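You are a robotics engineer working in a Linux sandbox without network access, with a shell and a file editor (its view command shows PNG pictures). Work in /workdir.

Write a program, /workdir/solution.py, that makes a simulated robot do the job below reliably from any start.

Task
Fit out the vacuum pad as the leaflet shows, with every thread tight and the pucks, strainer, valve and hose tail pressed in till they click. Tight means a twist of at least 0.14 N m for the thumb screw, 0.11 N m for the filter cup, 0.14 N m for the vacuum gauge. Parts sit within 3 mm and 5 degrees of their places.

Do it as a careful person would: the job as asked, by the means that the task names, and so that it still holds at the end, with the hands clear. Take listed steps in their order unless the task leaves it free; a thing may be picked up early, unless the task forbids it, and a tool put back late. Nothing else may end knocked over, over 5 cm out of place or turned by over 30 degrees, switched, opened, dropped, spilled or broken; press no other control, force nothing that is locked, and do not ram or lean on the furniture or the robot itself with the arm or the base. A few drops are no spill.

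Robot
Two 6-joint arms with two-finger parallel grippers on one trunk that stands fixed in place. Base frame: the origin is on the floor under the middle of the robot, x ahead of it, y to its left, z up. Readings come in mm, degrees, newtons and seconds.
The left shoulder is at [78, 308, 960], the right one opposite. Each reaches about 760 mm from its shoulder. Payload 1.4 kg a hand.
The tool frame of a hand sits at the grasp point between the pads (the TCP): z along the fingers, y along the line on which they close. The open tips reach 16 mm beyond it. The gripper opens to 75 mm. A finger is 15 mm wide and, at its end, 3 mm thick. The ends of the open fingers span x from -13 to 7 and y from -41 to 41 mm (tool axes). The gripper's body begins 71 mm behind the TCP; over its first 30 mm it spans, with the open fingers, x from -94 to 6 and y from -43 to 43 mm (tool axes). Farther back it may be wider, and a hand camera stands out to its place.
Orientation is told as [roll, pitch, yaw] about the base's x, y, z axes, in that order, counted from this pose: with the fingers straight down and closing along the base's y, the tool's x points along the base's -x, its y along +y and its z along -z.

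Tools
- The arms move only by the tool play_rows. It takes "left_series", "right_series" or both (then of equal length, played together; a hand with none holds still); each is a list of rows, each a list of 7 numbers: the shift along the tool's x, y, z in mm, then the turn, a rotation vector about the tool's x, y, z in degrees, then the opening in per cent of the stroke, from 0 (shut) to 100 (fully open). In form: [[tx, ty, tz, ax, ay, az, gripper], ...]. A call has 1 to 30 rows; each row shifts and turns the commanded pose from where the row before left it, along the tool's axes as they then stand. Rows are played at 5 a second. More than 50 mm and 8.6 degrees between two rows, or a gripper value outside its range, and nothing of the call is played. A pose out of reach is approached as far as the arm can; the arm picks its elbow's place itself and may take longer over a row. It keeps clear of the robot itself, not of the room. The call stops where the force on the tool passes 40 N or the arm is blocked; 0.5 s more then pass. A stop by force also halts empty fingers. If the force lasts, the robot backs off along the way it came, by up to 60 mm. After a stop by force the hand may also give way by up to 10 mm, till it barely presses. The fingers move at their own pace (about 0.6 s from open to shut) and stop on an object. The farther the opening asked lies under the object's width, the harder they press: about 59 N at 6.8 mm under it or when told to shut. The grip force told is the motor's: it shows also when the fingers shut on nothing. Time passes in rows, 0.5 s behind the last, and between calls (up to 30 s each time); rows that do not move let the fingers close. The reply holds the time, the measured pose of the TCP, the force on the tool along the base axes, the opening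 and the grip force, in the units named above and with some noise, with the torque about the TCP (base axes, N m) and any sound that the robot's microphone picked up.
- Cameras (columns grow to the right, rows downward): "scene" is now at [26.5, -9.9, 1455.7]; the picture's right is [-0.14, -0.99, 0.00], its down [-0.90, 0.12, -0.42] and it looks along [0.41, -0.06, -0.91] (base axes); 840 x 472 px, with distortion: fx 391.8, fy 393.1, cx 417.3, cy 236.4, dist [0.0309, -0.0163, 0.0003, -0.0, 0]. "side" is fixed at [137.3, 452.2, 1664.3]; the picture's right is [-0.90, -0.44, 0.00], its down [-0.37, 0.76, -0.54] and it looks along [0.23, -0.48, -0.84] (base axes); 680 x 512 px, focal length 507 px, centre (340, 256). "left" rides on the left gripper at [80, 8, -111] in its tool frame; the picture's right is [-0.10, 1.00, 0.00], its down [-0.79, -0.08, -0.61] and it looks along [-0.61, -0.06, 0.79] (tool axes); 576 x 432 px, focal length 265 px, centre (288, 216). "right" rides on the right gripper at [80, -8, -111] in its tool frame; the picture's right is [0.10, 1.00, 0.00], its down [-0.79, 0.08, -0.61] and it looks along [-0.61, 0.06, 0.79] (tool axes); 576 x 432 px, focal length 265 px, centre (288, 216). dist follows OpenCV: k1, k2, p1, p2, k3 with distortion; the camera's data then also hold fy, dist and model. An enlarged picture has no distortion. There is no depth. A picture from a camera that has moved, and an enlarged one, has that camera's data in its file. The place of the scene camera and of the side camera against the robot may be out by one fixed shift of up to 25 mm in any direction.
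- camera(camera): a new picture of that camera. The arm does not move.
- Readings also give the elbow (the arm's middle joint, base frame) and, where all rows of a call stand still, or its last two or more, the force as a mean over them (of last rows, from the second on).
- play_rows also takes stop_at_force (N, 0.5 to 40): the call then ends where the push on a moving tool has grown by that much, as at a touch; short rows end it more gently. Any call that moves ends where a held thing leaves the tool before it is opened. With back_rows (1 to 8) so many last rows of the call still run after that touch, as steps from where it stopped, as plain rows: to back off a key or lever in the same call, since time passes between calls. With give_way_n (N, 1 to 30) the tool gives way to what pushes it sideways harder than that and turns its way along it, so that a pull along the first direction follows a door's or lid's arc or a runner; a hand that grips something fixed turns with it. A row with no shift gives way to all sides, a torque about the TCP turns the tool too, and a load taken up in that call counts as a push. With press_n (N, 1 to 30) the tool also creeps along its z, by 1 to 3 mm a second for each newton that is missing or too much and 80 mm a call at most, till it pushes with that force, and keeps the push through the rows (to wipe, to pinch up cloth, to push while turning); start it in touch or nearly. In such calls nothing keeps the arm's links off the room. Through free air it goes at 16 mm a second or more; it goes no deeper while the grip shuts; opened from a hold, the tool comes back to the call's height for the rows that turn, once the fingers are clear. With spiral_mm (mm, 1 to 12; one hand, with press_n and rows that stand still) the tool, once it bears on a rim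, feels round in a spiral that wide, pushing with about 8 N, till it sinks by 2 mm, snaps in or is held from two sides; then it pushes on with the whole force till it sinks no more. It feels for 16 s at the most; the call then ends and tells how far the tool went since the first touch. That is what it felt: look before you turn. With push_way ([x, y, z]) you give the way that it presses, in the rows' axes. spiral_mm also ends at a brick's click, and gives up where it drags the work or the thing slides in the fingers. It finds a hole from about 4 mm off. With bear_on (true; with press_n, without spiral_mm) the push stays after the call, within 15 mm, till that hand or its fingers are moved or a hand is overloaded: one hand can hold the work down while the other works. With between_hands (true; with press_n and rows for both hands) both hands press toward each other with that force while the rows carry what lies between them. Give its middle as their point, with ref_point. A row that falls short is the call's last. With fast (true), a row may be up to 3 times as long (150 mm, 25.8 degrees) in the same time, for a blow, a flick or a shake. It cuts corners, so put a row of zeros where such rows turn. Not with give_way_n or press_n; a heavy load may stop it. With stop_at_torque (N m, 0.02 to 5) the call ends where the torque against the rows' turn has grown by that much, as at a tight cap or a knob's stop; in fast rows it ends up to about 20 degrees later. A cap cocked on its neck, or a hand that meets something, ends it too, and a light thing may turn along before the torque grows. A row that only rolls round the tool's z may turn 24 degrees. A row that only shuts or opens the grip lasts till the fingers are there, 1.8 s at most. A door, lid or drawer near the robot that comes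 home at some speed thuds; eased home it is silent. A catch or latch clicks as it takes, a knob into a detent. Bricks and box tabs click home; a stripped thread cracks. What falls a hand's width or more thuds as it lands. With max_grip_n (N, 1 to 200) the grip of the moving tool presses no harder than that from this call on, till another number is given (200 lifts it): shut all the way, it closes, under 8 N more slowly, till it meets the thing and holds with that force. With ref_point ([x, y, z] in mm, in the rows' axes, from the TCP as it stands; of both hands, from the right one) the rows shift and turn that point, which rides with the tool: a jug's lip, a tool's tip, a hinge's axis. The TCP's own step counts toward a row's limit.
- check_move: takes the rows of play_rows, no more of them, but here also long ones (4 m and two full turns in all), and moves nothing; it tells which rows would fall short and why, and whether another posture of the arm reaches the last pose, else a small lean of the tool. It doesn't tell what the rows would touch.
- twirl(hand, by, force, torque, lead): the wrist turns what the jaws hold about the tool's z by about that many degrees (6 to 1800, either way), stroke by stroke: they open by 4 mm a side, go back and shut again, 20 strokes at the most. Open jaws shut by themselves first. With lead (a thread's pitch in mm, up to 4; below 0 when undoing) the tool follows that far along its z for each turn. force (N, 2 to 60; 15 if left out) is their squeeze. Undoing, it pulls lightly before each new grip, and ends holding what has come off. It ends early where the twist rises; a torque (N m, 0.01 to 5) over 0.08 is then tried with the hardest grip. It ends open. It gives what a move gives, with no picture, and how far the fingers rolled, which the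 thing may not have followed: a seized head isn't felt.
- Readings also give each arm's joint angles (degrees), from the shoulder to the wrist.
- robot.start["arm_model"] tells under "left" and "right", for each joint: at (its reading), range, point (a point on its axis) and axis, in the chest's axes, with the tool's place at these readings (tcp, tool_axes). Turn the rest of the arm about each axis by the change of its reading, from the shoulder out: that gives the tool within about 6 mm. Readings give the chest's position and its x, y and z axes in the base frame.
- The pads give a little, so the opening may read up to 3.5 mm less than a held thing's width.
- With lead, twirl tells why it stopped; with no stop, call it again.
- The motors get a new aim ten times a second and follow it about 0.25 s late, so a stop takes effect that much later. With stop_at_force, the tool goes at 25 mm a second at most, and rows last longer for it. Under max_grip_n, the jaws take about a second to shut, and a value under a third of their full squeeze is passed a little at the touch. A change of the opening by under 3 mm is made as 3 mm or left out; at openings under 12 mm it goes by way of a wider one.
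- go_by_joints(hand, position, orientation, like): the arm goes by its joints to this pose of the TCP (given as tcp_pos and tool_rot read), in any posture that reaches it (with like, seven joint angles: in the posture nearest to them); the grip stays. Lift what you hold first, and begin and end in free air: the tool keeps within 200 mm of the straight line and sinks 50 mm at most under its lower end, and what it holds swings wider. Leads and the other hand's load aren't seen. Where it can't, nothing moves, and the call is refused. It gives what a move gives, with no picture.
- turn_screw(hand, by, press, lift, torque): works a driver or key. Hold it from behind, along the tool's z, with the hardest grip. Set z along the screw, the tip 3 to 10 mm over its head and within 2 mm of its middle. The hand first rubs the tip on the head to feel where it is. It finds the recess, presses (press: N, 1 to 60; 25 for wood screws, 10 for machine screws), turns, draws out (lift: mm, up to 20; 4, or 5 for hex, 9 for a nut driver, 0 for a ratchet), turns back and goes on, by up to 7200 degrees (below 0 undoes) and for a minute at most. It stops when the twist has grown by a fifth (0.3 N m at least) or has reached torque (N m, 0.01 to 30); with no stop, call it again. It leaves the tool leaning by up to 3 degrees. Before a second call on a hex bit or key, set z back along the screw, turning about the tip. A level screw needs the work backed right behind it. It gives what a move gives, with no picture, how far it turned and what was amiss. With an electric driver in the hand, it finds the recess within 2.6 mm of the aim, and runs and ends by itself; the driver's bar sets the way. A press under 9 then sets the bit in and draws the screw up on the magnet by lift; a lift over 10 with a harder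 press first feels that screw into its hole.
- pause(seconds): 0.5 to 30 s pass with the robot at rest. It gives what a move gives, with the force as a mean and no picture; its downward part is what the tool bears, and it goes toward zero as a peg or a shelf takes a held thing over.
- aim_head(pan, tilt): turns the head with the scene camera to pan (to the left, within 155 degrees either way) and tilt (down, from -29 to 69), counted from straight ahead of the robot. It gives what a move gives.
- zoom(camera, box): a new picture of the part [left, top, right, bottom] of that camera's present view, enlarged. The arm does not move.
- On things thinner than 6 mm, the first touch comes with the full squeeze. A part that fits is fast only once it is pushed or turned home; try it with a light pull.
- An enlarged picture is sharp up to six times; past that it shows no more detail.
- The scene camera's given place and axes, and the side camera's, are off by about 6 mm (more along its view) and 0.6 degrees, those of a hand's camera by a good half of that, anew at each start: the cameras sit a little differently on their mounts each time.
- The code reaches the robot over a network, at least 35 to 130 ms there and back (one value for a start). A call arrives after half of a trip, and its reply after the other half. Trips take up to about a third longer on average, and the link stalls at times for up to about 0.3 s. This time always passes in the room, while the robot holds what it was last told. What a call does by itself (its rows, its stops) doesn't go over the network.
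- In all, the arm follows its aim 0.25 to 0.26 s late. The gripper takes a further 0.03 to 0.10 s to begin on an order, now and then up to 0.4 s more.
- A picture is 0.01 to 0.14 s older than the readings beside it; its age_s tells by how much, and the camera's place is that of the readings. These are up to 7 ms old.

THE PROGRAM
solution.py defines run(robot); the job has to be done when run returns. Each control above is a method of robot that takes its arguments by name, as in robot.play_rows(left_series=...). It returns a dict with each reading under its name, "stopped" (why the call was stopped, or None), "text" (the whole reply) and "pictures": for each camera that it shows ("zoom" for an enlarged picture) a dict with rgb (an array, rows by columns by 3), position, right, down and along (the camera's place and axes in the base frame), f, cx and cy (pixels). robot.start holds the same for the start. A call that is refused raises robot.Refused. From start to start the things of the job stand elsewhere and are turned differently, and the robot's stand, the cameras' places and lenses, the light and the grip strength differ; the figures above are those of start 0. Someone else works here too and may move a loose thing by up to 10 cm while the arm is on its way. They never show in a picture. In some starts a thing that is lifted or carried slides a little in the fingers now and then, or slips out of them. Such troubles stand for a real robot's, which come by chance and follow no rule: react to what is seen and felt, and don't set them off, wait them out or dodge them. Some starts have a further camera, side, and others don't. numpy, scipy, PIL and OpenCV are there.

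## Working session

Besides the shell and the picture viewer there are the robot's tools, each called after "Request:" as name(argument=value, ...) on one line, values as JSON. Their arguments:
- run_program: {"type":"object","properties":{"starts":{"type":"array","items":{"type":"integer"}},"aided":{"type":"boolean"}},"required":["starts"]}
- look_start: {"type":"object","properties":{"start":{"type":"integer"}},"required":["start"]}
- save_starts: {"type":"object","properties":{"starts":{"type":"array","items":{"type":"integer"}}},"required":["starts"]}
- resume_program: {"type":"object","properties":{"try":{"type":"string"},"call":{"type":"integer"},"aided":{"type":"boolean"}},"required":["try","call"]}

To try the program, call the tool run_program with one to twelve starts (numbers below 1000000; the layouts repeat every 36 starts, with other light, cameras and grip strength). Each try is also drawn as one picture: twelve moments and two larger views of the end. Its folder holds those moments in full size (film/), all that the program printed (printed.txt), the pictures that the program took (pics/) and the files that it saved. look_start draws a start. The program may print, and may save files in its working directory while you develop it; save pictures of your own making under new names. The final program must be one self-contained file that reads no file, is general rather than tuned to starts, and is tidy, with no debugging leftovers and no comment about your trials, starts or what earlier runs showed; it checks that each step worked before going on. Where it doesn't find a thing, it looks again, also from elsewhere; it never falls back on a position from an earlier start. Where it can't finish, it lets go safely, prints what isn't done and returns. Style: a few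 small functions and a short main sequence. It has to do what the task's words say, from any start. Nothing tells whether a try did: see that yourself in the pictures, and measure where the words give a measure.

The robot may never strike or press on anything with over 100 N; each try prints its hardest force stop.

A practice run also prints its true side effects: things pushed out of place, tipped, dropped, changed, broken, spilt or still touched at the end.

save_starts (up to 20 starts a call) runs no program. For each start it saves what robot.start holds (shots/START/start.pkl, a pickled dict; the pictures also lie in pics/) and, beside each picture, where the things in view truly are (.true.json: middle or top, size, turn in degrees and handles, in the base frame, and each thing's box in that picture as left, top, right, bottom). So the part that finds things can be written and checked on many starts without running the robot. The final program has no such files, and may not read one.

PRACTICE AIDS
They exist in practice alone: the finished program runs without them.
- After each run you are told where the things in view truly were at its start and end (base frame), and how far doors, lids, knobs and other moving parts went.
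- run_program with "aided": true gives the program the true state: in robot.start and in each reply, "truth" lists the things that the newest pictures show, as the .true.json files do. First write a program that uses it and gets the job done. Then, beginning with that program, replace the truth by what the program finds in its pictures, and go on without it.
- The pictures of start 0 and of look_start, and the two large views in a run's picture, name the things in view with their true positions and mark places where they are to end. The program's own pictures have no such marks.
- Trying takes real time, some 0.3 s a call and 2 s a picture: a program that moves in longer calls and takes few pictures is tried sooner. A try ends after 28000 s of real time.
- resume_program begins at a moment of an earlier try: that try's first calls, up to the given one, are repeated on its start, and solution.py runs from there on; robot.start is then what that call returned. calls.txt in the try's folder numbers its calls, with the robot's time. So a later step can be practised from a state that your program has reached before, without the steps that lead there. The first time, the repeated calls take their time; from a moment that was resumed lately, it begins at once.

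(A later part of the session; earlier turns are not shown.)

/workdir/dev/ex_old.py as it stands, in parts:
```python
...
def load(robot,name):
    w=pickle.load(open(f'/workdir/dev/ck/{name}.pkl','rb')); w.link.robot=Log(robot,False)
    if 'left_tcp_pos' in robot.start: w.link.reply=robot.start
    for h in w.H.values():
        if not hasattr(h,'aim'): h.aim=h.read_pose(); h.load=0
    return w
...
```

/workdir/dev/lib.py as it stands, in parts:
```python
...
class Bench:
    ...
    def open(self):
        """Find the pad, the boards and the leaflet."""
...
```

```bash
cd /workdir && awk '/===== 1 /,/===== 4 /' runs/041_start8/log.txt | cut -c1-150 | head -150
```

```text
===== 1 screw 161.3
 rest/free 0.78 0.77 0.42 [-0.1  0.1  0.3]
   #7 inspect
 seen screw 0.78 [ 0.5 -2.6 -1.9] 0.03
take screw right 2.47 tilt 0.03 22.0 38.0
   #8 hover
 seen screw 0.8 [0.6 1.1 0. ] 0.19
  settle [ 1.8 -0.3  1.8]
  settle [-0.3  0.2 -0.6]
 grip 20.4 [-0.2  0.3 -0.6 -0.3 -0.2  0. ]
 held 0.73 [-0.4  0.7 -0.1  0.  -0.   0. ]
arrive screw 0.38 tilt 0.37
 work manifold 0.65 [-0.7  0.6 -0.2  0.1  0.   0.1]
 held 0.74 [ 0.  -0.  -0.1 -0.   0.   0. ]
   #9 aim
  dry [-0.3  0.3 16.8 -0.  -0.1 -0.1]
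 work manifold 0.64 [-0.2  0.   0.2  0.1  0.  -0. ]
 held 0.76 [ 0.  -0.1  0.1  0.  -0.   0. ]
   #10 aim
  peck [0. 0.] [-1.8 -0.6 -0.5] 4.5
  peck [-0.4  0.3] [-1.  -0.3 -5.1] 0.3
  sank [-0.8 -0.2  7.8 -0.   0.  -0. ] 3.2
   stir [ 0.5 -1.1  0.3] 3.0
   stir [ 0.5 -0.8  0.7] 2.9
   stir [ 1.  -1.7  1.2] 1.7
   stir [ 1.3 -2.8  1.1] 2.9
   stir [ 1.1 -2.3  1. ] 2.8
   stir [ 1.2 -0.8 -0.5] 0.6
  down [ 0.3 -1.1  5.9 -0.1 -0.2  0.1] 0.6
 work manifold 0.63 [ 0.6 -0.5  0.5  0.1 -0.  -0.1]
measure screw 0.75 [ 0.7 -0.3  5.  -0.1  0.1 -0. ]
   #11 measure
 work manifold 0.68 [-0.   0.8  0.1 -0.1  0.   0.2]
measure screw 0.79 [ 0.6 -0.2  5.3 -0.   0.1 -0. ]
   #12 measure
  settle [0.3 0.5 1.5]
  settle [-1.3 -0.8  0.3]
  settle [ 0.4  0.2 -0.3]
strokes right 200 1
  stroke 223.3 20.7 [   3.     0.3    0.2   -1.1   -0.2 -160.3] 0.05 0
  stroke 230.4 20.4 [ 1.6  0.3  1.4 -0.4  0.5 66.4] -0.03 1
  stroke 235.6 20.4 [ 1.8  0.   2.7 -0.2 -0.1  6.2] -0.01 2
anchor False [-3.5  1.1  1.2  0.3 -0.3  1.5] 
 work manifold 0.66 [ 0.7 -2.1 -0.3  0.1 -0.  -0.4]
  settle [ 0.1 -0.4 -1.1]
  poke 4.0 [-2.0, -0.5, 2.6] [0.4 0.1 5.3]
  poke 4 [0.5, -0.1, 3.6] [0.4 0.4 5.4]
stands screw 5.4
 work manifold 0.63 [-0.3  0.6  0.2 -0.1  0.   0.1]
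measure screw 0.75 [ 0.7 -0.4  4.2 -0.1  0.   0. ]
   #13 measure
  settle [-0.1 -0.1 -0.4]
strokes right 200 -1
  stroke 263.9 20.4 [  1.1   0.7  -0.9   0.4  -0.2 160.3] -0.04 0
  stroke 271.9 20.4 [  0.7   0.5  -0.2   0.4   0.2 160.2] -0.01 0
  stroke 279.8 20.2 [  1.4   0.7   0.1   0.5   0.1 160.1] -0.01 0
  stroke 287.8 20.4 [  1.    0.4   0.2   0.5   0.3 159.9] -0.04 0
 work manifold 0.69 [ 0.2  0.1 -0.1 -0.1  0.   0.1]
measure screw 0.8 [ 0.7 -0.2  4.7 -0.2  0.1  0. ]
   #14 measure
  settle [ 1.4  1.1 -0.7]
  settle [-1.2 -0.4  0. ]
strokes right 200 1
  stroke 305.3 20.4 [   0.1   -0.1    2.    -0.3   -0.7 -160.7] -0.04 1
  stroke 312.4 20.7 [ 1.5  0.3  0.1 -0.1  0.2 12.9] -0.02 2
anchor False [-0.4 -2.4  2.  -0.2  0.1  1.2] 
 work manifold 0.72 [-0.1 -0.6 -0.3 -0.   0.  -0.3]
  settle [-0.2 -0.4 -0.4]
  poke 4.0 [-1.1, -1.0, 3.1] [0.  0.3 5.7]
  poke 4 [1.8, 0.8, 4.0] [-0.2  0.8  5.8]
stands screw 5.79
 work manifold 0.63 [-0.4  0.1  0.1  0.  -0.   0. ]
measure screw 0.76 [ 0.7 -0.4  4.4 -0.1 -0.  -0. ]
   #15 measure
  settle [ 0.3 -0.1 -0. ]
strokes right 200 -1
  stroke 340.4 20.4 [  1.4   1.3  -0.5   0.5  -0.4 160.2] -0.04 0
  stroke 348.4 20.4 [  1.7   1.2   0.2   0.5  -0.4 160.2] 0.0 0
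  stroke 356.3 20.4 [  1.4   0.5  -0.1   0.6   0.2 160.1] -0.01 0
 work manifold 0.71 [ 0.7  0.3  0.1 -0.1  0.   0.2]
measure screw 0.78 [ 0.3  0.2  4.1 -0.  -0.1 -0. ]
   #16 measure
  settle [0.7 0.8 0.2]
strokes right 200 1
  stroke 371.4 20.4 [  -0.2   -0.1    0.1   -0.1   -0.2 -160.2] 0.03 0
  stroke 380.6 20.7 [  -0.5   -0.1    0.9   -0.     0.1 -160.3] 0.05 0
  stroke 387.6 20.7 [ 2.   1.1  0.3 -0.8  0.5 35.6] -0.04 1
  stroke 396.9 20.7 [ 0.8  2.   0.8 -0.3  0.7 67.4] -0.01 0
  stroke 402.1 20.7 [ 1.9  0.7  0.8 -0.1  0.  14.8] -0.04 1
  stroke 406.9 20.4 [ 0.7  0.2  0.5 -0.2  0.1 14.4] -0.01 2
anchor False [-2.6  2.   1.   0.2 -0.1  1.3] 
 work manifold 0.66 [-0.8 -0.5 -0.1  0.1 -0.  -0.1]
  settle [ 0.3 -0.2 -0.1]
  poke 4.0 [-0.4, -0.5, 4.1] [ 0.8 -0.2  4.6]
  poke 4 [-0.2, -0.5, 3.6] [ 0.8 -0.1  4.6]
stands screw 4.58
 work manifold 0.63 [ 0.1  0.1 -0.1 -0.  -0.  -0.1]
measure screw 0.75 [ 0.5 -0.5  3.7 -0.1 -0.2  0. ]
   #17 measure
  settle [-0.   0.5 -0.6]
strokes right 200 -1
  stroke 435.0 20.2 [  1.6   0.2  -1.7   0.6  -0.2 159.9] -0.05 0
  stroke 442.9 20.2 [  1.3   0.6  -0.6   0.   -0.2 160.4] -0.04 0
  stroke 450.8 20.2 [  0.6   1.   -0.    0.4  -0.4 160.1] -0.03 0
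  stroke 458.8 20.4 [  1.8   0.5  -0.4   0.1   0.4 160.2] -0.03 0
  stroke 466.7 20.4 [  1.4   0.6   0.1   0.7  -0.5 160.1] -0.01 0
  stroke 474.7 20.4 [  1.7   0.3  -0.7   0.5   0.2 160.4] -0.01 0
  stroke 482.6 20.4 [  1.    0.5  -1.    0.8  -0.  160.2] 0.0 0
TROUBLE the screw does not get tight 486.5
   #18 survey
 work manifold 0.63 [-0.4  1.  -0.2 -0.1  0.  -0.1]
measure screw 0.77 [ 0.5 -0.5  5.3  0.1  0.4  0. ]
   #19 measure
 work manifold 0.69 [ 1.1  0.1  0.4 -0.  -0.1  0.4]
measure screw 0.79 [ 0.3  0.2  4.1  0.2 -0.2 -0. ]
   #20 measure
  settle [-0.7  0.3 -0. ]
strokes right 200 1
  stroke 513.5 20.7 [   2.2    0.9   -0.7   -0.5   -0.2 -160.3] 0.03 0
  stroke 522.2 20.7 [   1.7    1.4    0.5   -0.4   -0.3 -178.3] -0.03 1
  stroke 531.9 20.7 [ 1.4  0.9  1.6 -0.7  1.  68.1] 0.06 0
  stroke 538.8 20.7 [   2.6    0.6    0.2   -0.3   -0.6 -161. ] 0.03 0
  stroke 547.2 20.7 [   1.5    0.5    1.3   -0.6   -0.7 -161. ] 0.01 0
  stroke 555.3 20.4 [   1.6    0.7    1.2   -0.6   -0.7 -161.1] 0.08 0
  stroke 564.1 20.4 [   0.9    0.3    0.9   -0.2   -0.9 -161. ] -0.01 1
  stroke 573.9 20.4 [ 1.3  0.9  0.3  0.   0.6 68.6] 0.06 0
  stroke 580.7 20.4 [   1.7    0.5    0.7   -0.7   -0.5 -160.3] 0.06 0
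  stroke 589.3 20.4 [   2.7    0.6    1.1   -1.3   -0.3 -160.1] 0.07 0
  stroke 597.8 20.4 [   2.8    0.6    0.9   -0.9   -0.4 -160.3] 0.04 0
  stroke 606.7 20.4 [   2.1    0.5    1.    -1.1    0.1 -160.4] 0.04 0
  stroke 614.0 20.4 [  1.2  -0.9   1.3   0.5   0.1 115.1] -0.18 1
  stroke 619.4 20.4 [ 0.5  0.3  1.3 -0.3  0.2 -0.8] -0.05 2
anchor False [-0.1 -0.7  2.3 -0.2  0.4  1.6] 
 work manifold 0.72 [ 0.6 -2.  -0.5  0.   0.  -0.4]
  settle [ 0.9 -0.5 -0.8]
  poke 4.0 [-2.2, 0.2, 3.3] [-0.3  0.5  1.2]
  poke 4 [-0.6, 0.6, 2.3] [-0.3  0.5  1.2]
stands screw 1.22
===== 2 screw 635.7
 rest/free 0.79 0.79 0.24 [-0.1  0.1  0.2]
   #21 inspect
 seen screw 0.79 [ 1.1 -2.9 -2. ] 0.02
take screw right 2.13 tilt 0.02 22.0 38.0
   #22 hover
 seen screw 0.77 [ 0.1  1.3 -0. ] 0.06
  settle [ 0.2 -0.2  0.2]
 grip 20.7 [-0.   0.2  0.2 -0.3  0.1 -0.2]
 held 0.74 [ 0.8  0.3 -0.  -0.   0.  -0. ]
arrive screw 0.33 tilt 0.22
 work manifold 0.63 [ 0.1 -0.2 -0.4 -0.   0.1  0.2]
```

```bash
cd /workdir && for s in 8 7 4 0; do echo "--- $s"; awk '/===== 14 /,/===== 16 /' runs/041_start$s/log.txt | grep -E "stroke|stands|=====|TROUBLE|down|measure [cg]" | sed -E 's/  stroke [0-9.]+ ([0-9.]+) \[.* (-?[0-9.]+) *\] (-?[0-9.]+) ([0-9])/\2:\3:\4/' | tr '\n' ' ' | sed -E 's/ +/ /g; s/(strokes|=====)/\n\1/g' | cut -c1-420 | head -16; done
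```

```text
--- 8

===== 14 cup 3518.6 down [-0.7 -0.3 4. 0.1 -0.1 -0.1] 3.9 measure cup 0.69 [ 0.2 0.5 3.2 -0.1 -0.1 0. ] measure cup 0.6 [ 0.4 -0.4 6. 0.2 -0. 0. ] 
strokes right 200 1 -170.3:-0.03:1 67.6:0.04:0 -161.8:-0.02:1 68.8:0.02:0 29.6:-0.02:1 67.4:0.06:0 -162.:-0.01:1 68.7:0.08:0 -162.8:-0.16:1 5.7:-0.11:2 stands cup 2.4 measure cup 0.6 [-0.2 0.3 1. -0.3 -0.3 0. ] 
strokes right 200 -1 160.3:-0.03:0 160.3:-0.06:0 160.2:-0.04:0 160.5:-0.06:0 160.6:-0.03:0 160.2:-0.04:0 160.2:-0.01:0 160.2:-0.04:0 160.2:-0.02:0 160.2:-0.01:0 160.4:-0.03:0 measure cup 0.61 [ 0.5 -0.4 5.6 -0. -0.1 0. ] 
strokes right 200 1 -161.:-0.03:1 68.3:0.0:0 -160.6:0.03:0 -160.6:0.06:0 11.3:-0.04:1 67.6:0.05:0 -161.5:0.04:0 171.3:-0.14:1 6.:-0.17:2 stands cup 1.26 
===== 15 gauge 3865.4 TROUBLE the gauge is stuck 3886.7 down [-0.2 0.2 4.6 -0.2 0.2 -0. ] 4.2 measure gauge 0.67 [-0.1 0.6 6.6 0.8 0.4 0. ] measure gauge 0.66 [ 0.4 -0.5 5.8 -0.4 -0.1 -0. ] 
strokes right 180 1 -179.7:0.01:0 145.7:-0.07:1 68.:0.03:0 178.5:-0.03:1 68.4:0.09:0 179.4:0.05:0 179.2:0.08:0 82.5:-0.22:1 6.2:-0.17:2 stands gauge 3.28 measure gauge 0.65 [-0.1 0.5 3.3 0.8 0.1 0. ] 
strokes right 180 -1 -179.7:-0.03:0 -179.5:-0.05:0 -179.4:-0.09:0 -179.7:-0.06:0 -179.9:-0.04:0 -179.7:-0.05:0 -180.:-0.03:0 -179.8:0.01:0 -179.8:0.0:0 -179.9:-0.05:0 -179.8:-0.04:0 measure gauge 0.67 [ 0.3 -0.6 5.7 -0.3 0.1 -0. ] 
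strokes right 190 1 179.6:-0.03:1 68.7:0.04:0 -179.7:0.04:0 179.9:0.03:0 106.1:-0.06:1 67.5:0.08:0 160.2:-0.05:1 67.5:0.02:0 100.7:-0.22:1 0.4:-0.21:2 stands gauge 2.57 measure gauge 0.66 [ 0. 0.5 3.1 1.1 0.3 -0. ] 
strokes right 180 -1 -179.5:-0.04:0 -179.5:-0.05:0 -179.5:-0.02:0 -179.6:-0.08:0 -179.7:-0.03:0 180.:-0.01:0 -179.7:-0.05:0 -179.9:-0.05:0 -179.7:-0.01:0 -179.9:-0.04:0 -179.9:0.0:0 -179.9:-0.03:0 measure gauge 0.65 [ 0.4 -0.6 5.7 -0.3 -0.1 0. ] 
strokes right 180 1 179.8:0.01:0 179.4:0.04:0 8.:-0.01:1 66.9:0.05:0 178.1:0.02:0 178.:0.06:0 178.4:0.05:0 175.:0.46:0 53.4:-0.23:1 2.:-0.18:2 stands gauge 3.01 measure gauge 0.66 [-0. 0.5 3.2 0.9 0.3 0. ] 
strokes right 180 -1 -179.8:-0.06:0 180.:-0.04:0 -179.3:-0.07:0 -179.4:-0.02:0 -179.6:-0.06:0 -179.9:-0.05:0 -180.:-0.04:0 -179.9:-0.01:0 -179.7:-0.01:0 -179.9:-0.03:0 -179.9:-0.01:0 -179.9:-0.01:0 TROUBLE the gauge does not get tight 4551.5 measure gauge 0.7 [-0.4 -0.8 6.3 -0.2 0.9 0. ] measure gauge 0.66 [ 0.2 -0.6 5.6 -0.4 0.1 0. ] 
strokes right 190 1 179.5:0.07:0 -179.8:0.06:0 -179.9:0.06:0 179.6:0.06:0 179.4:0.02:0 179.6:0.12:0 16.6:-0.22:1 0.4:-0.22:2 stands gauge 3.11 measure gauge 0.66 [0. 0.5 3.2 0.9 0.3 0. ] 
strokes right 180 -1 -179.1:-0.04:0 -179.7:-0.07:0 -179.3:-0.1:0 -179.6:-0.07:0 -179.8:-0.03:0 -179.6:-0.02:0 -179.7:-0.01:0 -179.9:-0.05:0 -179.4:-0.03:0 -179.6:-0.02:0 measure gauge 0.67 [ 0.1 -0.6 5.6 -0.4 0.1 0. ] 
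strokes right 180 1 178.5:-0.02:1 68.1:0.03:0 178.7:-0.01:1 68.7:0.0:0 179.7:0.08:0 179.6:0.03:0 179.5:0.04:0 77.7:-0.18:1 5.3:-0.15:2 stands gauge 2.67 measure gauge 0.65 [-0. 0.5 3.1 0.8 0.2 0. ] 
strokes right 180 -1 -179.5:-0.05:0 -179.6:-0.05:0 -179.7:-0.02:0 -179.3:-0.02:0 -179.3:-0.09:0 -179.3:-0.03:0 -179.4:0.0:0 -179.8:0.0:0 -179.4:-0.02:0 -179.5:-0.02:0 -179.5:-0.03:0 measure gauge 0.66 [ 0.5 -0.5 5.6 -0.3 -0. -0. ] 
--- 7

===== 14 cup 2618.1 down [-1.7 -0.2 1.4 -0.2 0.1 0.2] 3.9 measure cup 0.63 [ 0.2 0.2 4.9 0.1 -0.1 -0. ] measure cup 0.62 [-0.3 0.5 3.2 0.1 -0.1 -0. ] 
strokes right 200 1 21.6:-0.04:1 67.4:0.08:0 -161.3:0.09:0 -161.3:0.02:0 -161.2:0.02:0 -161.5:0.04:0 -163.4:0.36:0 3.3:-0.18:1 4.4:-0.21:2 stands cup 2.51 measure cup 0.64 [ 0.4 0.1 0.2 0. -0.1 -0. ] 
strokes right 200 -1 160.6:-0.05:0 160.3:-0.07:0 160.1:-0.04:0 160.3:-0.05:0 160.:-0.03:0 160.4:-0.03:0 160.1:0.02:0 160.1:-0.02:0 160.1:-0.02:0 160.3:-0.03:0 measure cup 0.65 [ 0.5 -0.2 5.8 -0.1 -0. 0. ] 
strokes right 200 1 29.1:-0.02:1 67.2:0.05:0 3.7:-0.09:1 22.7:-0.04:2 stands cup 5.86 measure cup 0.63 [ 0.3 0.2 4.3 0.2 -0.2 -0. ] 
strokes right 200 -1 160.2:0.01:0 160.3:-0.01:0 160.2:0.0:0 160.3:-0.04:0 160.3:-0.03:0 measure cup 0.63 [ 0.2 -0.3 6.5 0.4 0.1 0. ] 
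strokes right 200 1 172.4:-0.05:1 67.3:0.08:0 26.:-0.05:1 4.6:-0.06:2 stands cup 6.43 measure cup 0.61 [-0.3 0.6 1.3 0.1 0. -0. ] 
strokes right 200 -1 160.1:-0.05:0 160.3:-0.01:0 160.4:-0.03:0 160.2:-0.01:0 160.:-0.06:0 TROUBLE the cup does not get tight 3029.7 measure cup 0.69 [0.1 0.7 3.3 0.3 0.1 0. ] measure cup 0.66 [-0.6 0.2 3.8 0.4 -0.2 -0. ] 
strokes right 200 1 -160.4:0.06:0 -160.1:0.05:0 -160.2:0.06:0 40.9:-0.01:1 67.1:0.05:0 -161.6:0.07:0 -163.7:0.36:0 0.1:-0.19:1 67.:0.01:0 3.9:-0.2:1 4.8:-0.19:2 stands cup 2.43 measure cup 0.63 [ 0.3 0.1 0.3 -0. -0.2 -0. ] 
strokes right 200 -1 159.9:-0.03:0 160.1:-0.05:0 159.8:-0.01:0 159.7:-0.07:0 160.:-0.03:0 160.3:0.0:0 163.5:-0.51:0 TROUBLE stopped in row 8 (right hand): the held thing left the tool; the commanded pose is now the measured one 3223.7 measure cup 0.64 [-0. -0.4 5.5 0.2 0.1 0. ] measure cup 0.64 [ 0.4 -0.3 5.9 0.1 0.1 0. ] 
strokes right 200 1 -160.2:0.04:0 -160.2:0.05:0 -160.5:0.05:0 -160.3:0.05:0 -160.4:0.05:0 63.4:-0.15:1 1.9:-0.15:2 stands cup 2.38 measure cup 0.65 [ 0.1 0.7 1. 0.2 -0.4 -0. ] 
strokes right 200 -1 159.8:-0.03:0 160.2:-0.06:0 159.8:-0.06:0 160.3:-0.03:0 160.:-0.05:0 160.2:-0.03:0 160.:-0.01:0 160.2:-0.01:0 measure cup 0.62 [-0.5 0.3 3.1 0.2 -0.2 -0. ] 
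strokes right 200 1 24.3:-0.02:1 5.6:-0.06:2 stands cup 6.5 measure cup 0.65 [ 0.1 0.6 5.6 -0.2 -0.1 -0. ] 
strokes right 200 -1 160.2:0.0:0 160.3:0.0:0 160.:-0.03:0 measure cup 0.63 [-0.3 0.6 0.5 0.1 0. -0. ] 
strokes right 200 1 -160.4:0.06:0 32.9:-0.04:1 67.2:0.04:0 9.9:-0.06:1 67.7:0.04:0 -161.4:0.04:0 -161.9:-0.01:1 68.9:0.02:0 -159.8:0.05:0 53.8:-0.13:1 5.9:-0.17:2 stands cup 2.31 measure cup 0.64 [ 0.1 0.6 1.3 -0.1 -0.1 -0. ] 
strokes right 200 -1 160.2:-0.07:0 160.3:-0.07:0 160.3:-0.05:0 160.3:-0.06:0 160.2:-0.06:0 159.9:-0.06:0 160.2:-0.06:0 159.9:-0.04:0 159.9:-0.04:0 160.4:-0.02:0 160.:-0.03:0 159.9:0.0:0 TROUBLE the cup does not get tight 3674.6 
--- 4

===== 14 cup 3311.2 down [-2.6 -1. 3.1 -0.2 0.4 0.2] 3.6 measure cup 0.65 [0.5 0.1 3.3 0.3 0.2 0. ] measure cup 0.66 [ 0.4 -0.5 5.8 -0.2 0.1 0. ] 
strokes right 200 1 -160.3:0.03:0 21.:-0.05:1 1.5:-0.05:2 stands cup 4.51 measure cup 0.62 [-0.1 0.5 4.6 0. -0.1 -0. ] 
strokes right 200 -1 160.2:-0.05:0 160.3:-0.06:0 160.3:-0.03:0 160.3:-0.03:0 measure cup 0.64 [ 0.4 -0.2 6.2 -0.1 0.2 0. ] 
strokes right 200 1 -160.3:0.04:0 8.4:-0.04:1 67.:0.09:0 21.7:-0.03:1 67.8:0.08:0 -161.6:0.04:0 1.:-0.04:1 68.1:0.06:0 12.4:-0.06:1 12.:-0.04:2 stands cup 2.75 measure cup 0.62 [-0.3 0.5 2.9 -0. -0. 0. ] 
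strokes right 200 -1 160.2:-0.06:0 160.:-0.02:0 160.2:-0.04:0 160.2:-0.05:0 159.9:-0.03:0 159.9:-0.02:0 160.3:-0.03:0 159.9:0.0:0 160.:0.01:0 160.1:0.0:0 160.:0.01:0 measure cup 0.65 [ 0.6 0.1 5.9 0.1 0.1 -0. ] 
strokes right 200 1 -160.5:0.06:0 7.1:-0.07:1 30.5:-0.06:2 stands cup 4.26 measure cup 0.61 [ 0.2 0.1 3.5 0.2 -0. -0. ] 
strokes right 200 -1 159.9:-0.04:0 160.5:-0.09:0 160.2:0.02:0 160.2:-0.02:0 TROUBLE the cup does not get tight 3716.5 measure cup 0.63 [-0. -0.1 4.6 -0.2 0.1 0. ] measure cup 0.66 [ 0.3 -0.5 6. -0. 0.1 0. ] 
strokes right 200 1 -160.2:0.01:0 -160.4:0.04:0 13.2:-0.05:1 68.:0.03:0 -160.7:0.05:0 48.2:-0.02:1 13.6:-0.02:2 stands cup 2.07 
===== 15 gauge 3815.9 down [-0.3 -1.1 5. -0.1 0.3 -0.3] 5.1 measure gauge 0.67 [ 0.6 0.1 5.6 0.3 0. -0. ] measure gauge 0.66 [ 0.1 -0.5 5.8 -0.8 0.2 -0. ] 
strokes right 180 1 179.8:0.07:0 179.8:0.05:0 179.5:0.08:0 179.6:0.06:0 179.7:0.04:0 176.9:-0.16:1 2.2:-0.11:2 stands gauge 2.58 measure gauge 0.65 [ 0.3 0.2 2.6 0.3 -0.1 0. ] 
strokes right 180 -1 -179.7:-0.02:0 -179.7:-0.04:0 -179.6:-0.07:0 -179.7:-0.08:0 -179.8:-0.07:0 179.9:-0.02:0 -179.6:-0.03:0 -179.7:-0.01:0 -179.5:-0.03:0 measure gauge 0.67 [ 0.2 -0.5 5.6 -0.6 0.1 0. ] 
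strokes right 190 1 179.9:0.08:0 179.7:0.04:0 -179.9:0.01:0 179.9:0.05:0 179.8:0.05:0 179.4:0.11:0 15.4:-0.23:1 0.8:-0.17:2 stands gauge 2.39 measure gauge 0.64 [ 0.3 0.2 2.5 0.3 -0.1 0. ] 
strokes right 190 -1 -179.7:-0.05:0 -179.5:-0.07:0 -179.8:-0.05:0 -179.4:-0.05:0 -180.:-0.02:0 -179.7:-0.04:0 -179.7:-0.02:0 -179.6:-0.04:0 -179.8:-0.02:0 -179.7:-0.05:0 measure gauge 0.67 [ 0.5 -0.5 5.5 -0.5 -0.1 0. ] 
strokes right 190 1 179.9:0.06:0 -180.:0.04:0 179.5:0.06:0 179.6:0.05:0 -179.9:0.07:0 179.6:0.12:0 51.:-0.25:1 3.1:-0.1:2 stands gauge 2.46 measure gauge 0.65 [0.1 0.6 2.8 0.6 0.3 0. ] 
strokes right 180 -1 -179.5:-0.03:0 -179.7:-0.05:0 -179.7:-0.04:0 -179.8:-0.01:0 -179.8:-0.05:0 -179.9:-0.05:0 -179.6:-0.02:0 -179.9:-0.04:0 -179.8:-0.02:0 -179.6:-0.02:0 TROUBLE the gauge does not get tight 4376.3 measure gauge 0.66 [ 0.3 -0.6 5.8 -0.7 0.3 0. ] measure gauge 0.67 [ 0.4 -0.5 5.7 -0.7 -0.1 0. ] 
--- 0

===== 14 cup 2658.6 down [-0.7 1.1 2.7 0.3 0.2 0.1] 4.6 measure cup 0.66 [ 0.4 -0.3 2.9 0.2 0.5 0. ] measure cup 0.63 [ 0.4 -0.3 6.1 0. 0.1 -0. ] 
strokes right 200 1 -164.4:-0.04:1 68.2:0.02:0 -161.5:0.06:0 28.8:-0.05:1 26.8:-0.05:2 stands cup 3.02 measure cup 0.66 [ 0.5 -0.3 1.2 0.2 0.4 0. ] 
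strokes right 200 -1 159.9:-0.06:0 160.1:-0.04:0 160.4:-0.04:0 160.2:-0.01:0 160.2:-0.02:0 160.1:-0.01:0 measure cup 0.62 [ 0. -0. 5.8 -0. 0.1 0. ] 
strokes right 200 1 -161.3:-0.01:1 68.7:0.0:0 47.6:-0.08:1 20.9:-0.01:2 stands cup 3.89 measure cup 0.66 [ 0.5 -0.4 1.4 -0.1 0.4 0. ] 
strokes right 200 -1 159.7:-0.04:0 160.1:-0.02:0 159.9:-0.03:0 160.1:-0.04:0 163.2:-0.45:0 measure cup 0.63 [ 0.4 -0.3 6. -0.1 0. 0. ] 
strokes right 200 1 -160.1:0.06:0 -160.6:-0.03:1 69.:0.03:0 16.6:-0.06:1 67.8:0.05:0 -160.9:0.03:0 -161.4:-0.02:0 133.3:-0.16:1 3.5:-0.16:2 stands cup 0.74 
===== 15 gauge 3019.6 TROUBLE the gauge is not where it was 3026.6 TROUBLE the gauge is not where it was 3048.4 set down 16.08 [ 369.8 -443.3 802.6] tilt 30.15 54.0 TROUBLE the gauge does not find its hole 3223.7 
===== 16 hose tail 3223.7 
```

```bash
cd /workdir && ls shots/0 shots/0/pics; python3 -c "
import json
d=json.load(open('shots/0/pics/000_scene.true.json'))
print(type(d)); 
for t in (d if isinstance(d,list) else d.values()): print(t)
" | cut -c1-260; cat runs/041_start7/printed.txt | cut -c1-600; tail -3 runs/041_start7/calls.txt
```

```text
shots/0:
pics
start.pkl

shots/0/pics:
000_left.json
000_left.png
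000_left.true.json
000_right.json
000_right.png
000_right.true.json
000_scene.json
000_scene.png
000_scene.true.json
000_side.json
000_side.png
000_side.true.json
<class 'dict'>
0.0
[{'name': 'vacuum pad', 'centre': [489.0, -85.0, 758.0], 'size': [270.0, 240.0, 37.0], 'yaw': -89.0, 'tilt': 0, 'foot_top_z': [740.0, 777.0], 'box': [363, 118, 512, 234]}, {'name': 'long seal strip', 'centre': [510.0, 280.0, 764.0], 'size': [12.0, 162.0, 13.0]
True
0 manif ok 42; 1 screw ok 514; 2 screw ok 764; 3 puck ok 185; 4 puck ok 55; 5 puck ok 69; 6 puck ok 88; 7 strai FAIL 288; 8 long  ok 112; 9 short ok 84; 10 short ok 73; 11 long  ok 83; 12 fence ok 84; 13 cartr ok 54; 14 cup FAIL 1056; 15 gauge FAIL 1836; 16 hose  ok 103; 17 valve ok 102; cpu 371
3638 5723.1 s zoom
3639 5723.2 s zoom
3640 5723.3 s zoom
```

```bash
cd /workdir && awk '/===== 8 /,/===== 12 /' runs/041_start7/log.txt | grep -vE "settle|#|held|work|poke|seen|rest/free" | sed -E 's/ +/ /g' | cut -c1-130 | head -90
```

```text
===== 8 long strip 2128.1
take long strip left 3.76 tilt 0.19 12 28
 grip 10.4 [ 0.3 -0.2 0.4 0.1 0.4 -0. ]
 strip width 10.4 12
arrive long strip 0.5 tilt 0.19
 lay (-4, -3, 1.5, 16, 3) [-0.9 -0. 6. 15.9 2.8 -0.5] [0.7, 0.4, 3.0]
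 lay (0.5, -3, 1.5, 16, 3) [ 1.8 -1. 5.6 15.7 2.8 -0.2] [3.8, -0.2, 2.8]
 lay (0.5, -3, 1.5, 16, 0) [ 0.4 -1.2 3.9 15.2 0. -0.1] [-1.6, 1.5, 3.4]
 lay (0.5, 0.5, 0.5, 16, 0) [-0.4 -3. 4.2 15.9 0. 0.1] [2.0, -1.1, 3.8]
 lay (0.5, 0.5, 0, 0, 0) [ 0.5 -2.4 2. -0.2 -0. 0. ] [-0.9, 0.1, 3.4]
 lay (-1, 0, 0, 0, 0) [-1.2 -1.7 1.9 -0.2 -0.1 0.1] [-2.4, 2.1, 3.8]
 lay (0, -1, 0, 0, 0) [ 0.5 0.3 2. 0.1 -0.2 0. ] [0.2, 2.6, 5.5]
 lay (1, 0, 0, 0, 0) [ 1.3 -0.7 2.1 0.1 -0. -0.1] [3.6, -1.4, 6.3]
 lay (0, 1, 0, 0, 0) [-0.9 -3.2 1.9 -0.3 -0.1 0.2] [-2.3, 0.3, 4.2]
 lay (0, 0, 0, 0, 0) [ 0.2 -0.8 1.8 -0.2 -0.1 0. ] [1.7, 0.2, 7.5]
measure long strip 0.87 [ 0.6 0.2 1. 0.1 -0.2 -0.1]
stands long strip 1.9
stands long strip 2.46
stands long strip 1.76
stands long strip 1.26
===== 9 short strip 2239.6
take short strip left 4.13 tilt 9.9 12 28
 grip 10.4 [ 0.6 0.3 -0.4 0. 0.2 -0.1]
 strip width 10.4 12
arrive short strip 1.15 tilt 9.87
 lay (-4, -3, 1.5, 16, 3) [ -2.7 1.6 3.7 -15.6 2.5 0.1] [-1.6, 0.9, 2.8]
 lay (0.5, -3, 1.5, 16, 3) [ 0.5 0.5 4.9 -15.8 3. 0.3] [0.7, -3.2, 1.9]
 lay (0.5, -3, 1.5, 16, 0) [ -0.2 1.2 3.5 -15.3 0.5 -0.1] [-2.4, 1.0, 2.2]
 lay (0.5, 0.5, 0.5, 16, 0) [ -1.6 3.2 3.6 -15.6 0.4 -0. ] [2.1, -1.0, 2.8]
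 lay (0.5, 0.5, 0, 0, 0) [-0.6 2.3 1.1 0.1 0.1 -0.2] [-1.6, 2.3, 2.0]
 lay (-1, 0, 0, 0, 0) [-1.7 1.3 1.6 0.4 -0.2 -0.1] [0.3, 0.4, 3.2]
 lay (0, -1, 0, 0, 0) [ 0. -0.2 1.8 -0.1 -0.1 0. ] [-2.0, -1.1, 2.4]
 lay (1, 0, 0, 0, 0) [ 0.8 0.2 1.6 -0. -0.2 0.1] [1.9, -4.2, 4.2]
 lay (0, 1, 0, 0, 0) [-2.3 2.8 1.5 0.1 0.2 -0.2] [1.9, -3.0, 3.5]
 lay (0, 0, 0, 0, 0) [-0.3 0.8 0.8 0.2 -0. -0. ] [-3.0, 1.1, 6.6]
measure short strip 0.84 [ 0.8 1. 0.5 -0. 0.5 -0.1]
stands short strip -0.19
stands short strip 0.87
===== 10 short strip 2323.7
take short strip left 3.29 tilt 0.21 12 28
 grip 10.4 [-0.4 -1.1 0.2 -0.1 -0.2 0. ]
 strip width 10.4 12
arrive short strip 0.49 tilt 0.42
 lay (-4, -3, 1.5, 16, 3) [ -4.2 0.3 6. -15.9 3. 0.2] [-0.7, -0.7, 3.5]
 lay (0.5, -3, 1.5, 16, 3) [ -3. 0.1 6.6 -16.3 3.7 0.3] [-0.6, -3.5, 1.3]
 lay (0.5, -3, 1.5, 16, 0) [ 0.3 1.3 3. -15.2 0.4 0.1] [0.5, 0.4, 1.9]
 lay (0.5, 0.5, 0.5, 16, 0) [ -1.1 3.9 3.1 -15.9 0.2 -0. ] [1.5, -1.8, 3.9]
 lay (0.5, 0.5, 0, 0, 0) [-0. 2.5 0.9 0.4 -0.2 -0.2] [-0.3, 2.7, 1.9]
 lay (-1, 0, 0, 0, 0) [-1.6 1.6 0.8 0.2 0.1 -0.1] [-0.5, 2.4, 4.2]
 lay (0, -1, 0, 0, 0) [-0.1 0.1 0.5 -0. -0.1 -0.1] [-1.6, -1.7, 5.3]
 lay (1, 0, 0, 0, 0) [ 0.8 0.6 1.1 -0. -0.1 -0.1] [0.8, -3.2, 4.0]
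 lay (0, 1, 0, 0, 0) [-1.1 3.4 0.9 0.3 0.1 -0.3] [-0.5, 1.0, 2.5]
 lay (0, 0, 0, 0, 0) [-0. 1. 0.3 -0. 0. -0.1] [-1.2, 1.0, 5.7]
measure short strip 0.84 [ 0.8 0.8 0.5 -0. 0.6 0. ]
stands short strip 1.36
stands short strip 1.8
===== 11 long strip 2397.1
take long strip left 19.85 tilt 9.82 12 19
 grip 10.4 [ 0.5 -0.5 -0.6 0.5 0.2 -0.3]
 strip width 10.4 12
arrive long strip 0.89 tilt 9.99
 lay (-4, -3, 1.5, 16, 3) [-1.8 -1.8 5.6 15.3 2.6 -0.2] [-0.3, 0.7, 3.3]
 lay (0.5, -3, 1.5, 16, 3) [ 0.1 -1.1 6.5 15.7 2.9 -0.3] [2.6, -1.2, 1.8]
 lay (0.5, -3, 1.5, 16, 0) [ 0.1 -2. 2.3 15.3 0.4 0. ] [-0.2, 1.8, 2.6]
 lay (0.5, 0.5, 0.5, 16, 0) [-1.5 -3.4 2.4 15.8 0.3 0.1] [1.8, -2.2, 2.1]
 lay (0.5, 0.5, 0, 0, 0) [-0.5 -2.2 0.7 -0.1 0.1 0.1] [-0.3, 0.9, 2.4]
 lay (-1, 0, 0, 0, 0) [-2.8 -2.4 1. -0. 0.3 0.2] [-1.7, 3.0, 3.1]
 lay (0, -1, 0, 0, 0) [-0.5 1.2 0.8 -0. -0.1 -0. ] [-1.4, 4.4, 2.5]
 lay (1, 0, 0, 0, 0) [ 0.1 0.3 1.3 0.2 0.1 -0.2] [2.4, -1.4, 3.1]
 lay (0, 1, 0, 0, 0) [-2.6 -2.5 1.2 -0. 0.4 0.2] [0.6, -1.7, 3.9]
 lay (0, 0, 0, 0, 0) [-0.4 -0. 0.7 -0. 0.2 -0. ] [0.1, 0.9, 4.3]
measure long strip 0.88 [-0.9 0.9 0.1 0. 0.3 -0. ]
stands long strip 1.61
stands long strip 0.74
===== 12 fence 2479.8
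```

```bash
cd /workdir && python3 -c "
import json
d=json.load(open('shots/0/pics/000_scene.true.json'))
print(d.keys())
for t in d[list(d)[1]]: print({k:v for k,v in t.items() if k!='box'})
" | cut -c1-200; for s in 8 4 0; do awk '/===== 8 /,/===== 12 /' runs/041_start$s/log.txt | grep -E "=====|lay \(0, 0, 0|lay \(-4|lay \(0.5, -3, 1.5, 16, 3|stands|measure [ls]|TROUBLE|strip width" | sed -E 's/ +/ /g; s/ lay \(-4[^[]*(\[[^]]*\]).*/A\1/; s/ lay \(0.5[^[]*(\[[^]]*\]).*/B\1/; s/ lay \(0, 0[^[]*(\[[^]]*\]).*/Z\1/; s/\[ ?([^ ]+ [^ ]+ [^ ]+) [^]]*\]/[\1]/; s/(long|short) strip//' | tr '\n' ' ' | sed -E 's/(=====|TROUBLE)/\n\1/g' | cut -c1-520; echo; done
```

```text
dict_keys(['time_s', 'things'])
{'name': 'vacuum pad', 'centre': [489.0, -85.0, 758.0], 'size': [270.0, 240.0, 37.0], 'yaw': -89.0, 'tilt': 0, 'foot_top_z': [740.0, 777.0]}
{'name': 'long seal strip', 'centre': [510.0, 280.0, 764.0], 'size': [12.0, 162.0, 13.0], 'yaw': -90.0, 'tilt': 0, 'foot_top_z': [758.0, 771.0]}
{'name': 'long seal strip', 'centre': [510.0, 236.0, 764.0], 'size': [12.0, 162.0, 13.0], 'yaw': -90.0, 'tilt': 0, 'foot_top_z': [758.0, 771.0]}
{'name': 'short seal strip', 'centre': [510.0, 192.0, 764.0], 'size': [12.0, 106.0, 13.0], 'yaw': -90.0, 'tilt': 0, 'foot_top_z': [758.0, 771.0]}
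{'name': 'short seal strip', 'centre': [510.0, 148.0, 764.0], 'size': [12.0, 106.0, 13.0], 'yaw': -90.0, 'tilt': 0, 'foot_top_z': [758.0, 771.0]}
{'name': 'wooden fence', 'centre': [510.0, 100.0, 770.0], 'size': [140.0, 16.0, 48.0], 'yaw': 0.0, 'tilt': 0, 'foot_top_z': [746.0, 794.0]}
{'name': 'manifold block', 'centre': [566.0, -417.0, 778.0], 'size': [94.0, 164.0, 41.0], 'yaw': -113.0, 'tilt': 0, 'foot_top_z': [758.0, 799.0]}
{'name': 'filter cartridge', 'centre': [479.0, -241.0, 752.0], 'size': [18.0, 18.0, 24.0], 'yaw': -74.0, 'tilt': 0, 'foot_top_z': [740.0, 764.0]}
{'name': 'thumb screw', 'centre': [370.0, -400.0, 767.0], 'size': [22.0, 22.0, 46.0], 'yaw': -90.0, 'tilt': 0, 'foot_top_z': [744.0, 790.0]}
{'name': 'thumb screw', 'centre': [351.0, -518.0, 748.0], 'size': [22.0, 22.0, 46.0], 'yaw': -82.0, 'tilt': 78, 'foot_top_z': [730.0, 766.0]}
{'name': 'bronze strainer', 'centre': [353.0, -214.0, 748.0], 'size': [19.0, 19.0, 16.0], 'yaw': -6.0, 'tilt': 180, 'foot_top_z': [740.0, 756.0]}
{'name': 'support puck', 'centre': [349.0, 369.0, 748.0], 'size': [20.0, 20.0, 17.0], 'yaw': 54.0, 'tilt': 0, 'foot_top_z': [740.0, 757.0]}
{'name': 'support puck', 'centre': [370.0, 215.0, 757.0], 'size': [20.0, 20.0, 17.0], 'yaw': -90.0, 'tilt': 0, 'foot_top_z': [749.0, 766.0]}
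{'name': 'support puck', 'centre': [328.0, 183.0, 748.0], 'size': [20.0, 20.0, 17.0], 'yaw': 171.0, 'tilt': 0, 'foot_top_z': [740.0, 757.0]}
{'name': 'support puck', 'centre': [370.0, 115.0, 757.0], 'size': [20.0, 20.0, 17.0], 'yaw': -90.0, 'tilt': 0, 'foot_top_z': [749.0, 766.0]}
{'name': 'filter cup', 'centre': [423.0, -342.0, 778.0], 'size': [36.0, 36.0, 40.0], 'yaw': 87.0, 'tilt': 0, 'foot_top_z': [758.0, 798.0]}

===== 8  2094.4  strip width 10.4 12 A[-1. -1.1 5.2] B[1.8 -0.7 5.7] Z[0.1 -0.4 1.7] measure  0.89 [0.6 0.7 0.9] stands  2.51 stands  2.21 stands  2.98 stands  2.79 
TROUBLE the  does not go down 2209.9  strip width 10.4 12  strip width 10.4 12  strip width 10.4 12  strip width 10.4 12  strip width 10.4 12 
TROUBLE no fitting grip on the  2362.8 
TROUBLE the  is not where it was 2388.2 
===== 9  2388.2  strip width 10.4 12 A[-0.8 1.5 5.3] B[2. -0.4 6.1] Z[0.3 -1.3 3.5] A[-2.7 2. 6.] B[-1.7 1.2 6.8] Z[-3.8 -1.1 3.6] A[-2.3 0.7 5.3] B[-0.1 -1. 6.] Z[-0.2 -1.3 3.8] A[-1.8 2.5 6.3] B[-0.3 1.2 7.3] Z[-0.6 0.4 3.] A[-2.5 -0.2 5.8] B[-1.4 -0.7 6.9] Z[0.4 -1.5 4.1] 
TROUBLE the  does not go into the groove 2559.2  strip width 10.4 12 A[-1.2 1.5 5.4] B[0.2 0.7 5.8] Z[0.7 -0.1 2.2] measure  0.85 [0.9 0.5 0.6] stands  0.78 stands  1.43 
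===== 10  2668.0  strip width 10.4 12 A[-1.4 0.5 5.] B[0.3 -0.1 5.6] Z[-0.3 0.8 0.5] measure  0.66 [-4. 0.4 0.4] stands  5.84 stands  3.05 stands  5.8 stands  2.84 
TROUBLE the  does not go down 2772.1  strip width 10.4 12 A[-4.3 -0. 4.2] B[2.9 0.2 2.4] Z[1.7 -1. 0.2] measure  0.83 [0.5 2.8 -0.8] stands  5.07 stands  5.37 stands  1.87 stands  2.21 
TROUBLE the  does not go down 2890.6  strip width 10.4 12 A[-3.9 -1. 5.7] B[-1.6 0.8 6.1] Z[0.6 0.1 1.2] measure  0.77 [0.8 0.1 0.2] stands  1.68 stands  2.03 
===== 11  2978.9  strip width 10.4 12 A[-3.1 0.9 14.8] B[-2.4 0.3 12.9] Z[-4. 5.1 8.1] A[-3.4 -1.7 16.9] B[-2.6 -1.8 13.7] Z[-3.7 -1.6 8.] A[-4.3 -1.6 12.9] B[-3.7 -1.4 13.3] Z[-4.6 -1. 7.9] A[-4.4 1.8 15.5] B[-3.8 1.2 12.3] Z[-4.2 0.8 7.6] A[-2.3 2. 14.2] B[-1.4 1.6 12.4] Z[-2.1 0.5 7.8] 
TROUBLE the  does not go into the groove 3164.8  strip width 10.4 12 A[-4.8 -0.1 13.6] B[-4. -0.2 13.4] Z[-4.6 0.1 8.1] A[-3.3 0. 15.] B[-1.6 0.1 14.1] Z[-1.4 -0.8 8.5] A[-2.5 -0.2 12.6] B[-1.5 -0.7 12.2] Z[-2.7 0.1 8.6] A[-1.6 0.8 5.4] B[0.8 1.1 6.2] Z[-0.3 0.3 2.5] measure  0.86 [0.1 -0.5 0.1] stands  2.0 stands  1.44 
===== 12 fence 3375.3 


===== 8  2071.0  strip width 10.5 12 A[-1.3 -1.6 7.] B[-0.2 -1.1 7.6] Z[-1. 0.1 4.] A[-1. -2.3 6.7] B[-0.5 -1.9 7.4] Z[-0.8 -0.8 3.9] A[-0.4 -1. 6.8] B[0.3 -0.6 7.3] Z[0. 0.7 3.9] A[-1.2 -2. 7.] B[-0.1 -1.2 7.4] Z[-0.8 -0.2 4.1] A[-0.4 -1.5 6.7] B[1.1 -0.7 7.1] Z[0.1 -0.6 4.1] 
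TROUBLE the  does not go into the groove 2231.8  strip width 10.8 12 A[-2.5 -0.7 7.2] B[-1.2 -0.7 7.8] Z[1. -0.6 2.2] measure  0.87 [0.6 0.2 0.6] stands  2.88 stands  2.74 stands  3.45 stands  3.71 
TROUBLE the  does not go down 2359.6  strip width 10.5 12  strip width 10.5 12  strip width 10.7 12  strip width 10.5 12  strip width 10.6 12 
TROUBLE no fitting grip on the  2515.1 
===== 9  2515.1  strip width 10.7 12 A[-2. 2.3 5.1] B[-0.2 0.8 5.7] Z[-0.8 0.3 2.2] measure  0.85 [0.4 0.5 0.3] stands  1.03 stands  1.56 
===== 10  2614.4  strip width 10.5 12 A[-2.3 1.1 5.1] B[0. 0.8 5.3] Z[-0.3 1.5 2.4] measure  0.87 [-0.8 0.8 -0.1] stands  2.34 stands  2.59 stands  2.33 stands  3.02 
TROUBLE the  does not go down 2727.3 
TROUBLE no way to take the  2745.9  strip width 10.5 12 A[-1.4 1.5 3.5] B[-0.2 1. 4.5] Z[-0.5 1. -0.4] measure  0.87 [0.6 0.7 0.4] stands  1.83 stands  3.51 stands  3.52 stands  4.63 
TROUBLE the  does not go down 2876.1 
===== 11  2876.1  strip width 10.5 12 A[-3.8 0.7 14.4] B[-1.7 -0.1 12.8] Z[-5. -1. 9.3] A[-0.8 -0.4 13.5] B[0.8 -0.9 12.3] Z[-2. -0.5 9.3] A[-1.6 0.4 8.3] B[0.2 -0.4 7.8] Z[-3. -1. 8.4] A[-1.7 0.6 7.6] B[1. -0.1 8.1] Z[-2.4 -0.3 7.5] A[-2.7 -0.1 8.9] B[-0.7 0.1 9.5] Z[0.6 6.8 4.9] 
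TROUBLE the  does not go into the groove 3064.6  strip width 10.7 12 A[-3.9 -0.2 7.8] B[1. 0.3 7.4] Z[-0.5 0.2 1.4] measure  0.83 [0.9 1. 1.] stands  1.16 stands  1.08 
===== 12 fence 3169.1 


===== 8  1621.4  strip width 10.4 12 A[-4.8 -0.8 6.1] B[0.4 -0.6 6.] Z[-0.6 -0.9 1.1] measure  0.81 [-2.5 2.8 0.6] stands  5.05 stands  6.12 stands  3.38 stands  5.68 
TROUBLE the  does not go down 1744.1  strip width 10.4 12 A[-4.4 -0.2 17.5] B[-3.2 0.5 17.9] Z[-6.6 1.5 13.5] A[-1.7 -0.5 17.] B[-0.4 0.8 16.9] Z[-4.9 1.7 13.1] A[-6.1 -0.7 19.] B[-4.9 0.3 19.2] Z[-6.1 1.6 14.2] A[-6.4 -1.1 18.6] B[-5.3 -0.4 19.] Z[-6.4 1.1 14.] A[-6.4 2.5 18.7] B[-5. 4. 19.] Z[-6.7 4.3 14.3] 
TROUBLE the  does not go into the groove 1984.3  strip width 10.6 12  strip width 10.4 12  strip width 10.6 12  strip width 10.4 12  strip width 10.4 12 
TROUBLE no fitting grip on the  2134.3 
===== 9  2134.3  strip width 10.4 12 A[-1.3 0.2 5.5] B[1.3 -1.2 5.9] Z[0.7 -1. 1.3] measure  0.77 [-0.4 -0.8 0.] stands  0.59 stands  -0.02 
===== 10  2228.6 
TROUBLE the fingers missed the  2247.9 
TROUBLE the fingers missed the  2278.1  strip width 10.4 12 A[-2.8 -2.3 6.8] B[-1.8 -2.2 7.2] Z[-0.9 -3.1 4.4] A[-1.8 -2.3 5.6] B[-0.5 -3. 6.] Z[-0.2 -1.4 1.4] measure  0.85 [-0.1 0.1 0.8] stands  1.32 stands  1.32 
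===== 11  2420.5 
TROUBLE the fingers missed the  2441.8  strip width 10.4 12 A[-4.9 -1.6 6.2] B[-0.4 -0.7 5.5] Z[-0.6 -0. 0.4] measure  0.8 [-0.7 0.7 0.5] stands  0.09 stands  0.25 
===== 12 fence 2540.3 
```

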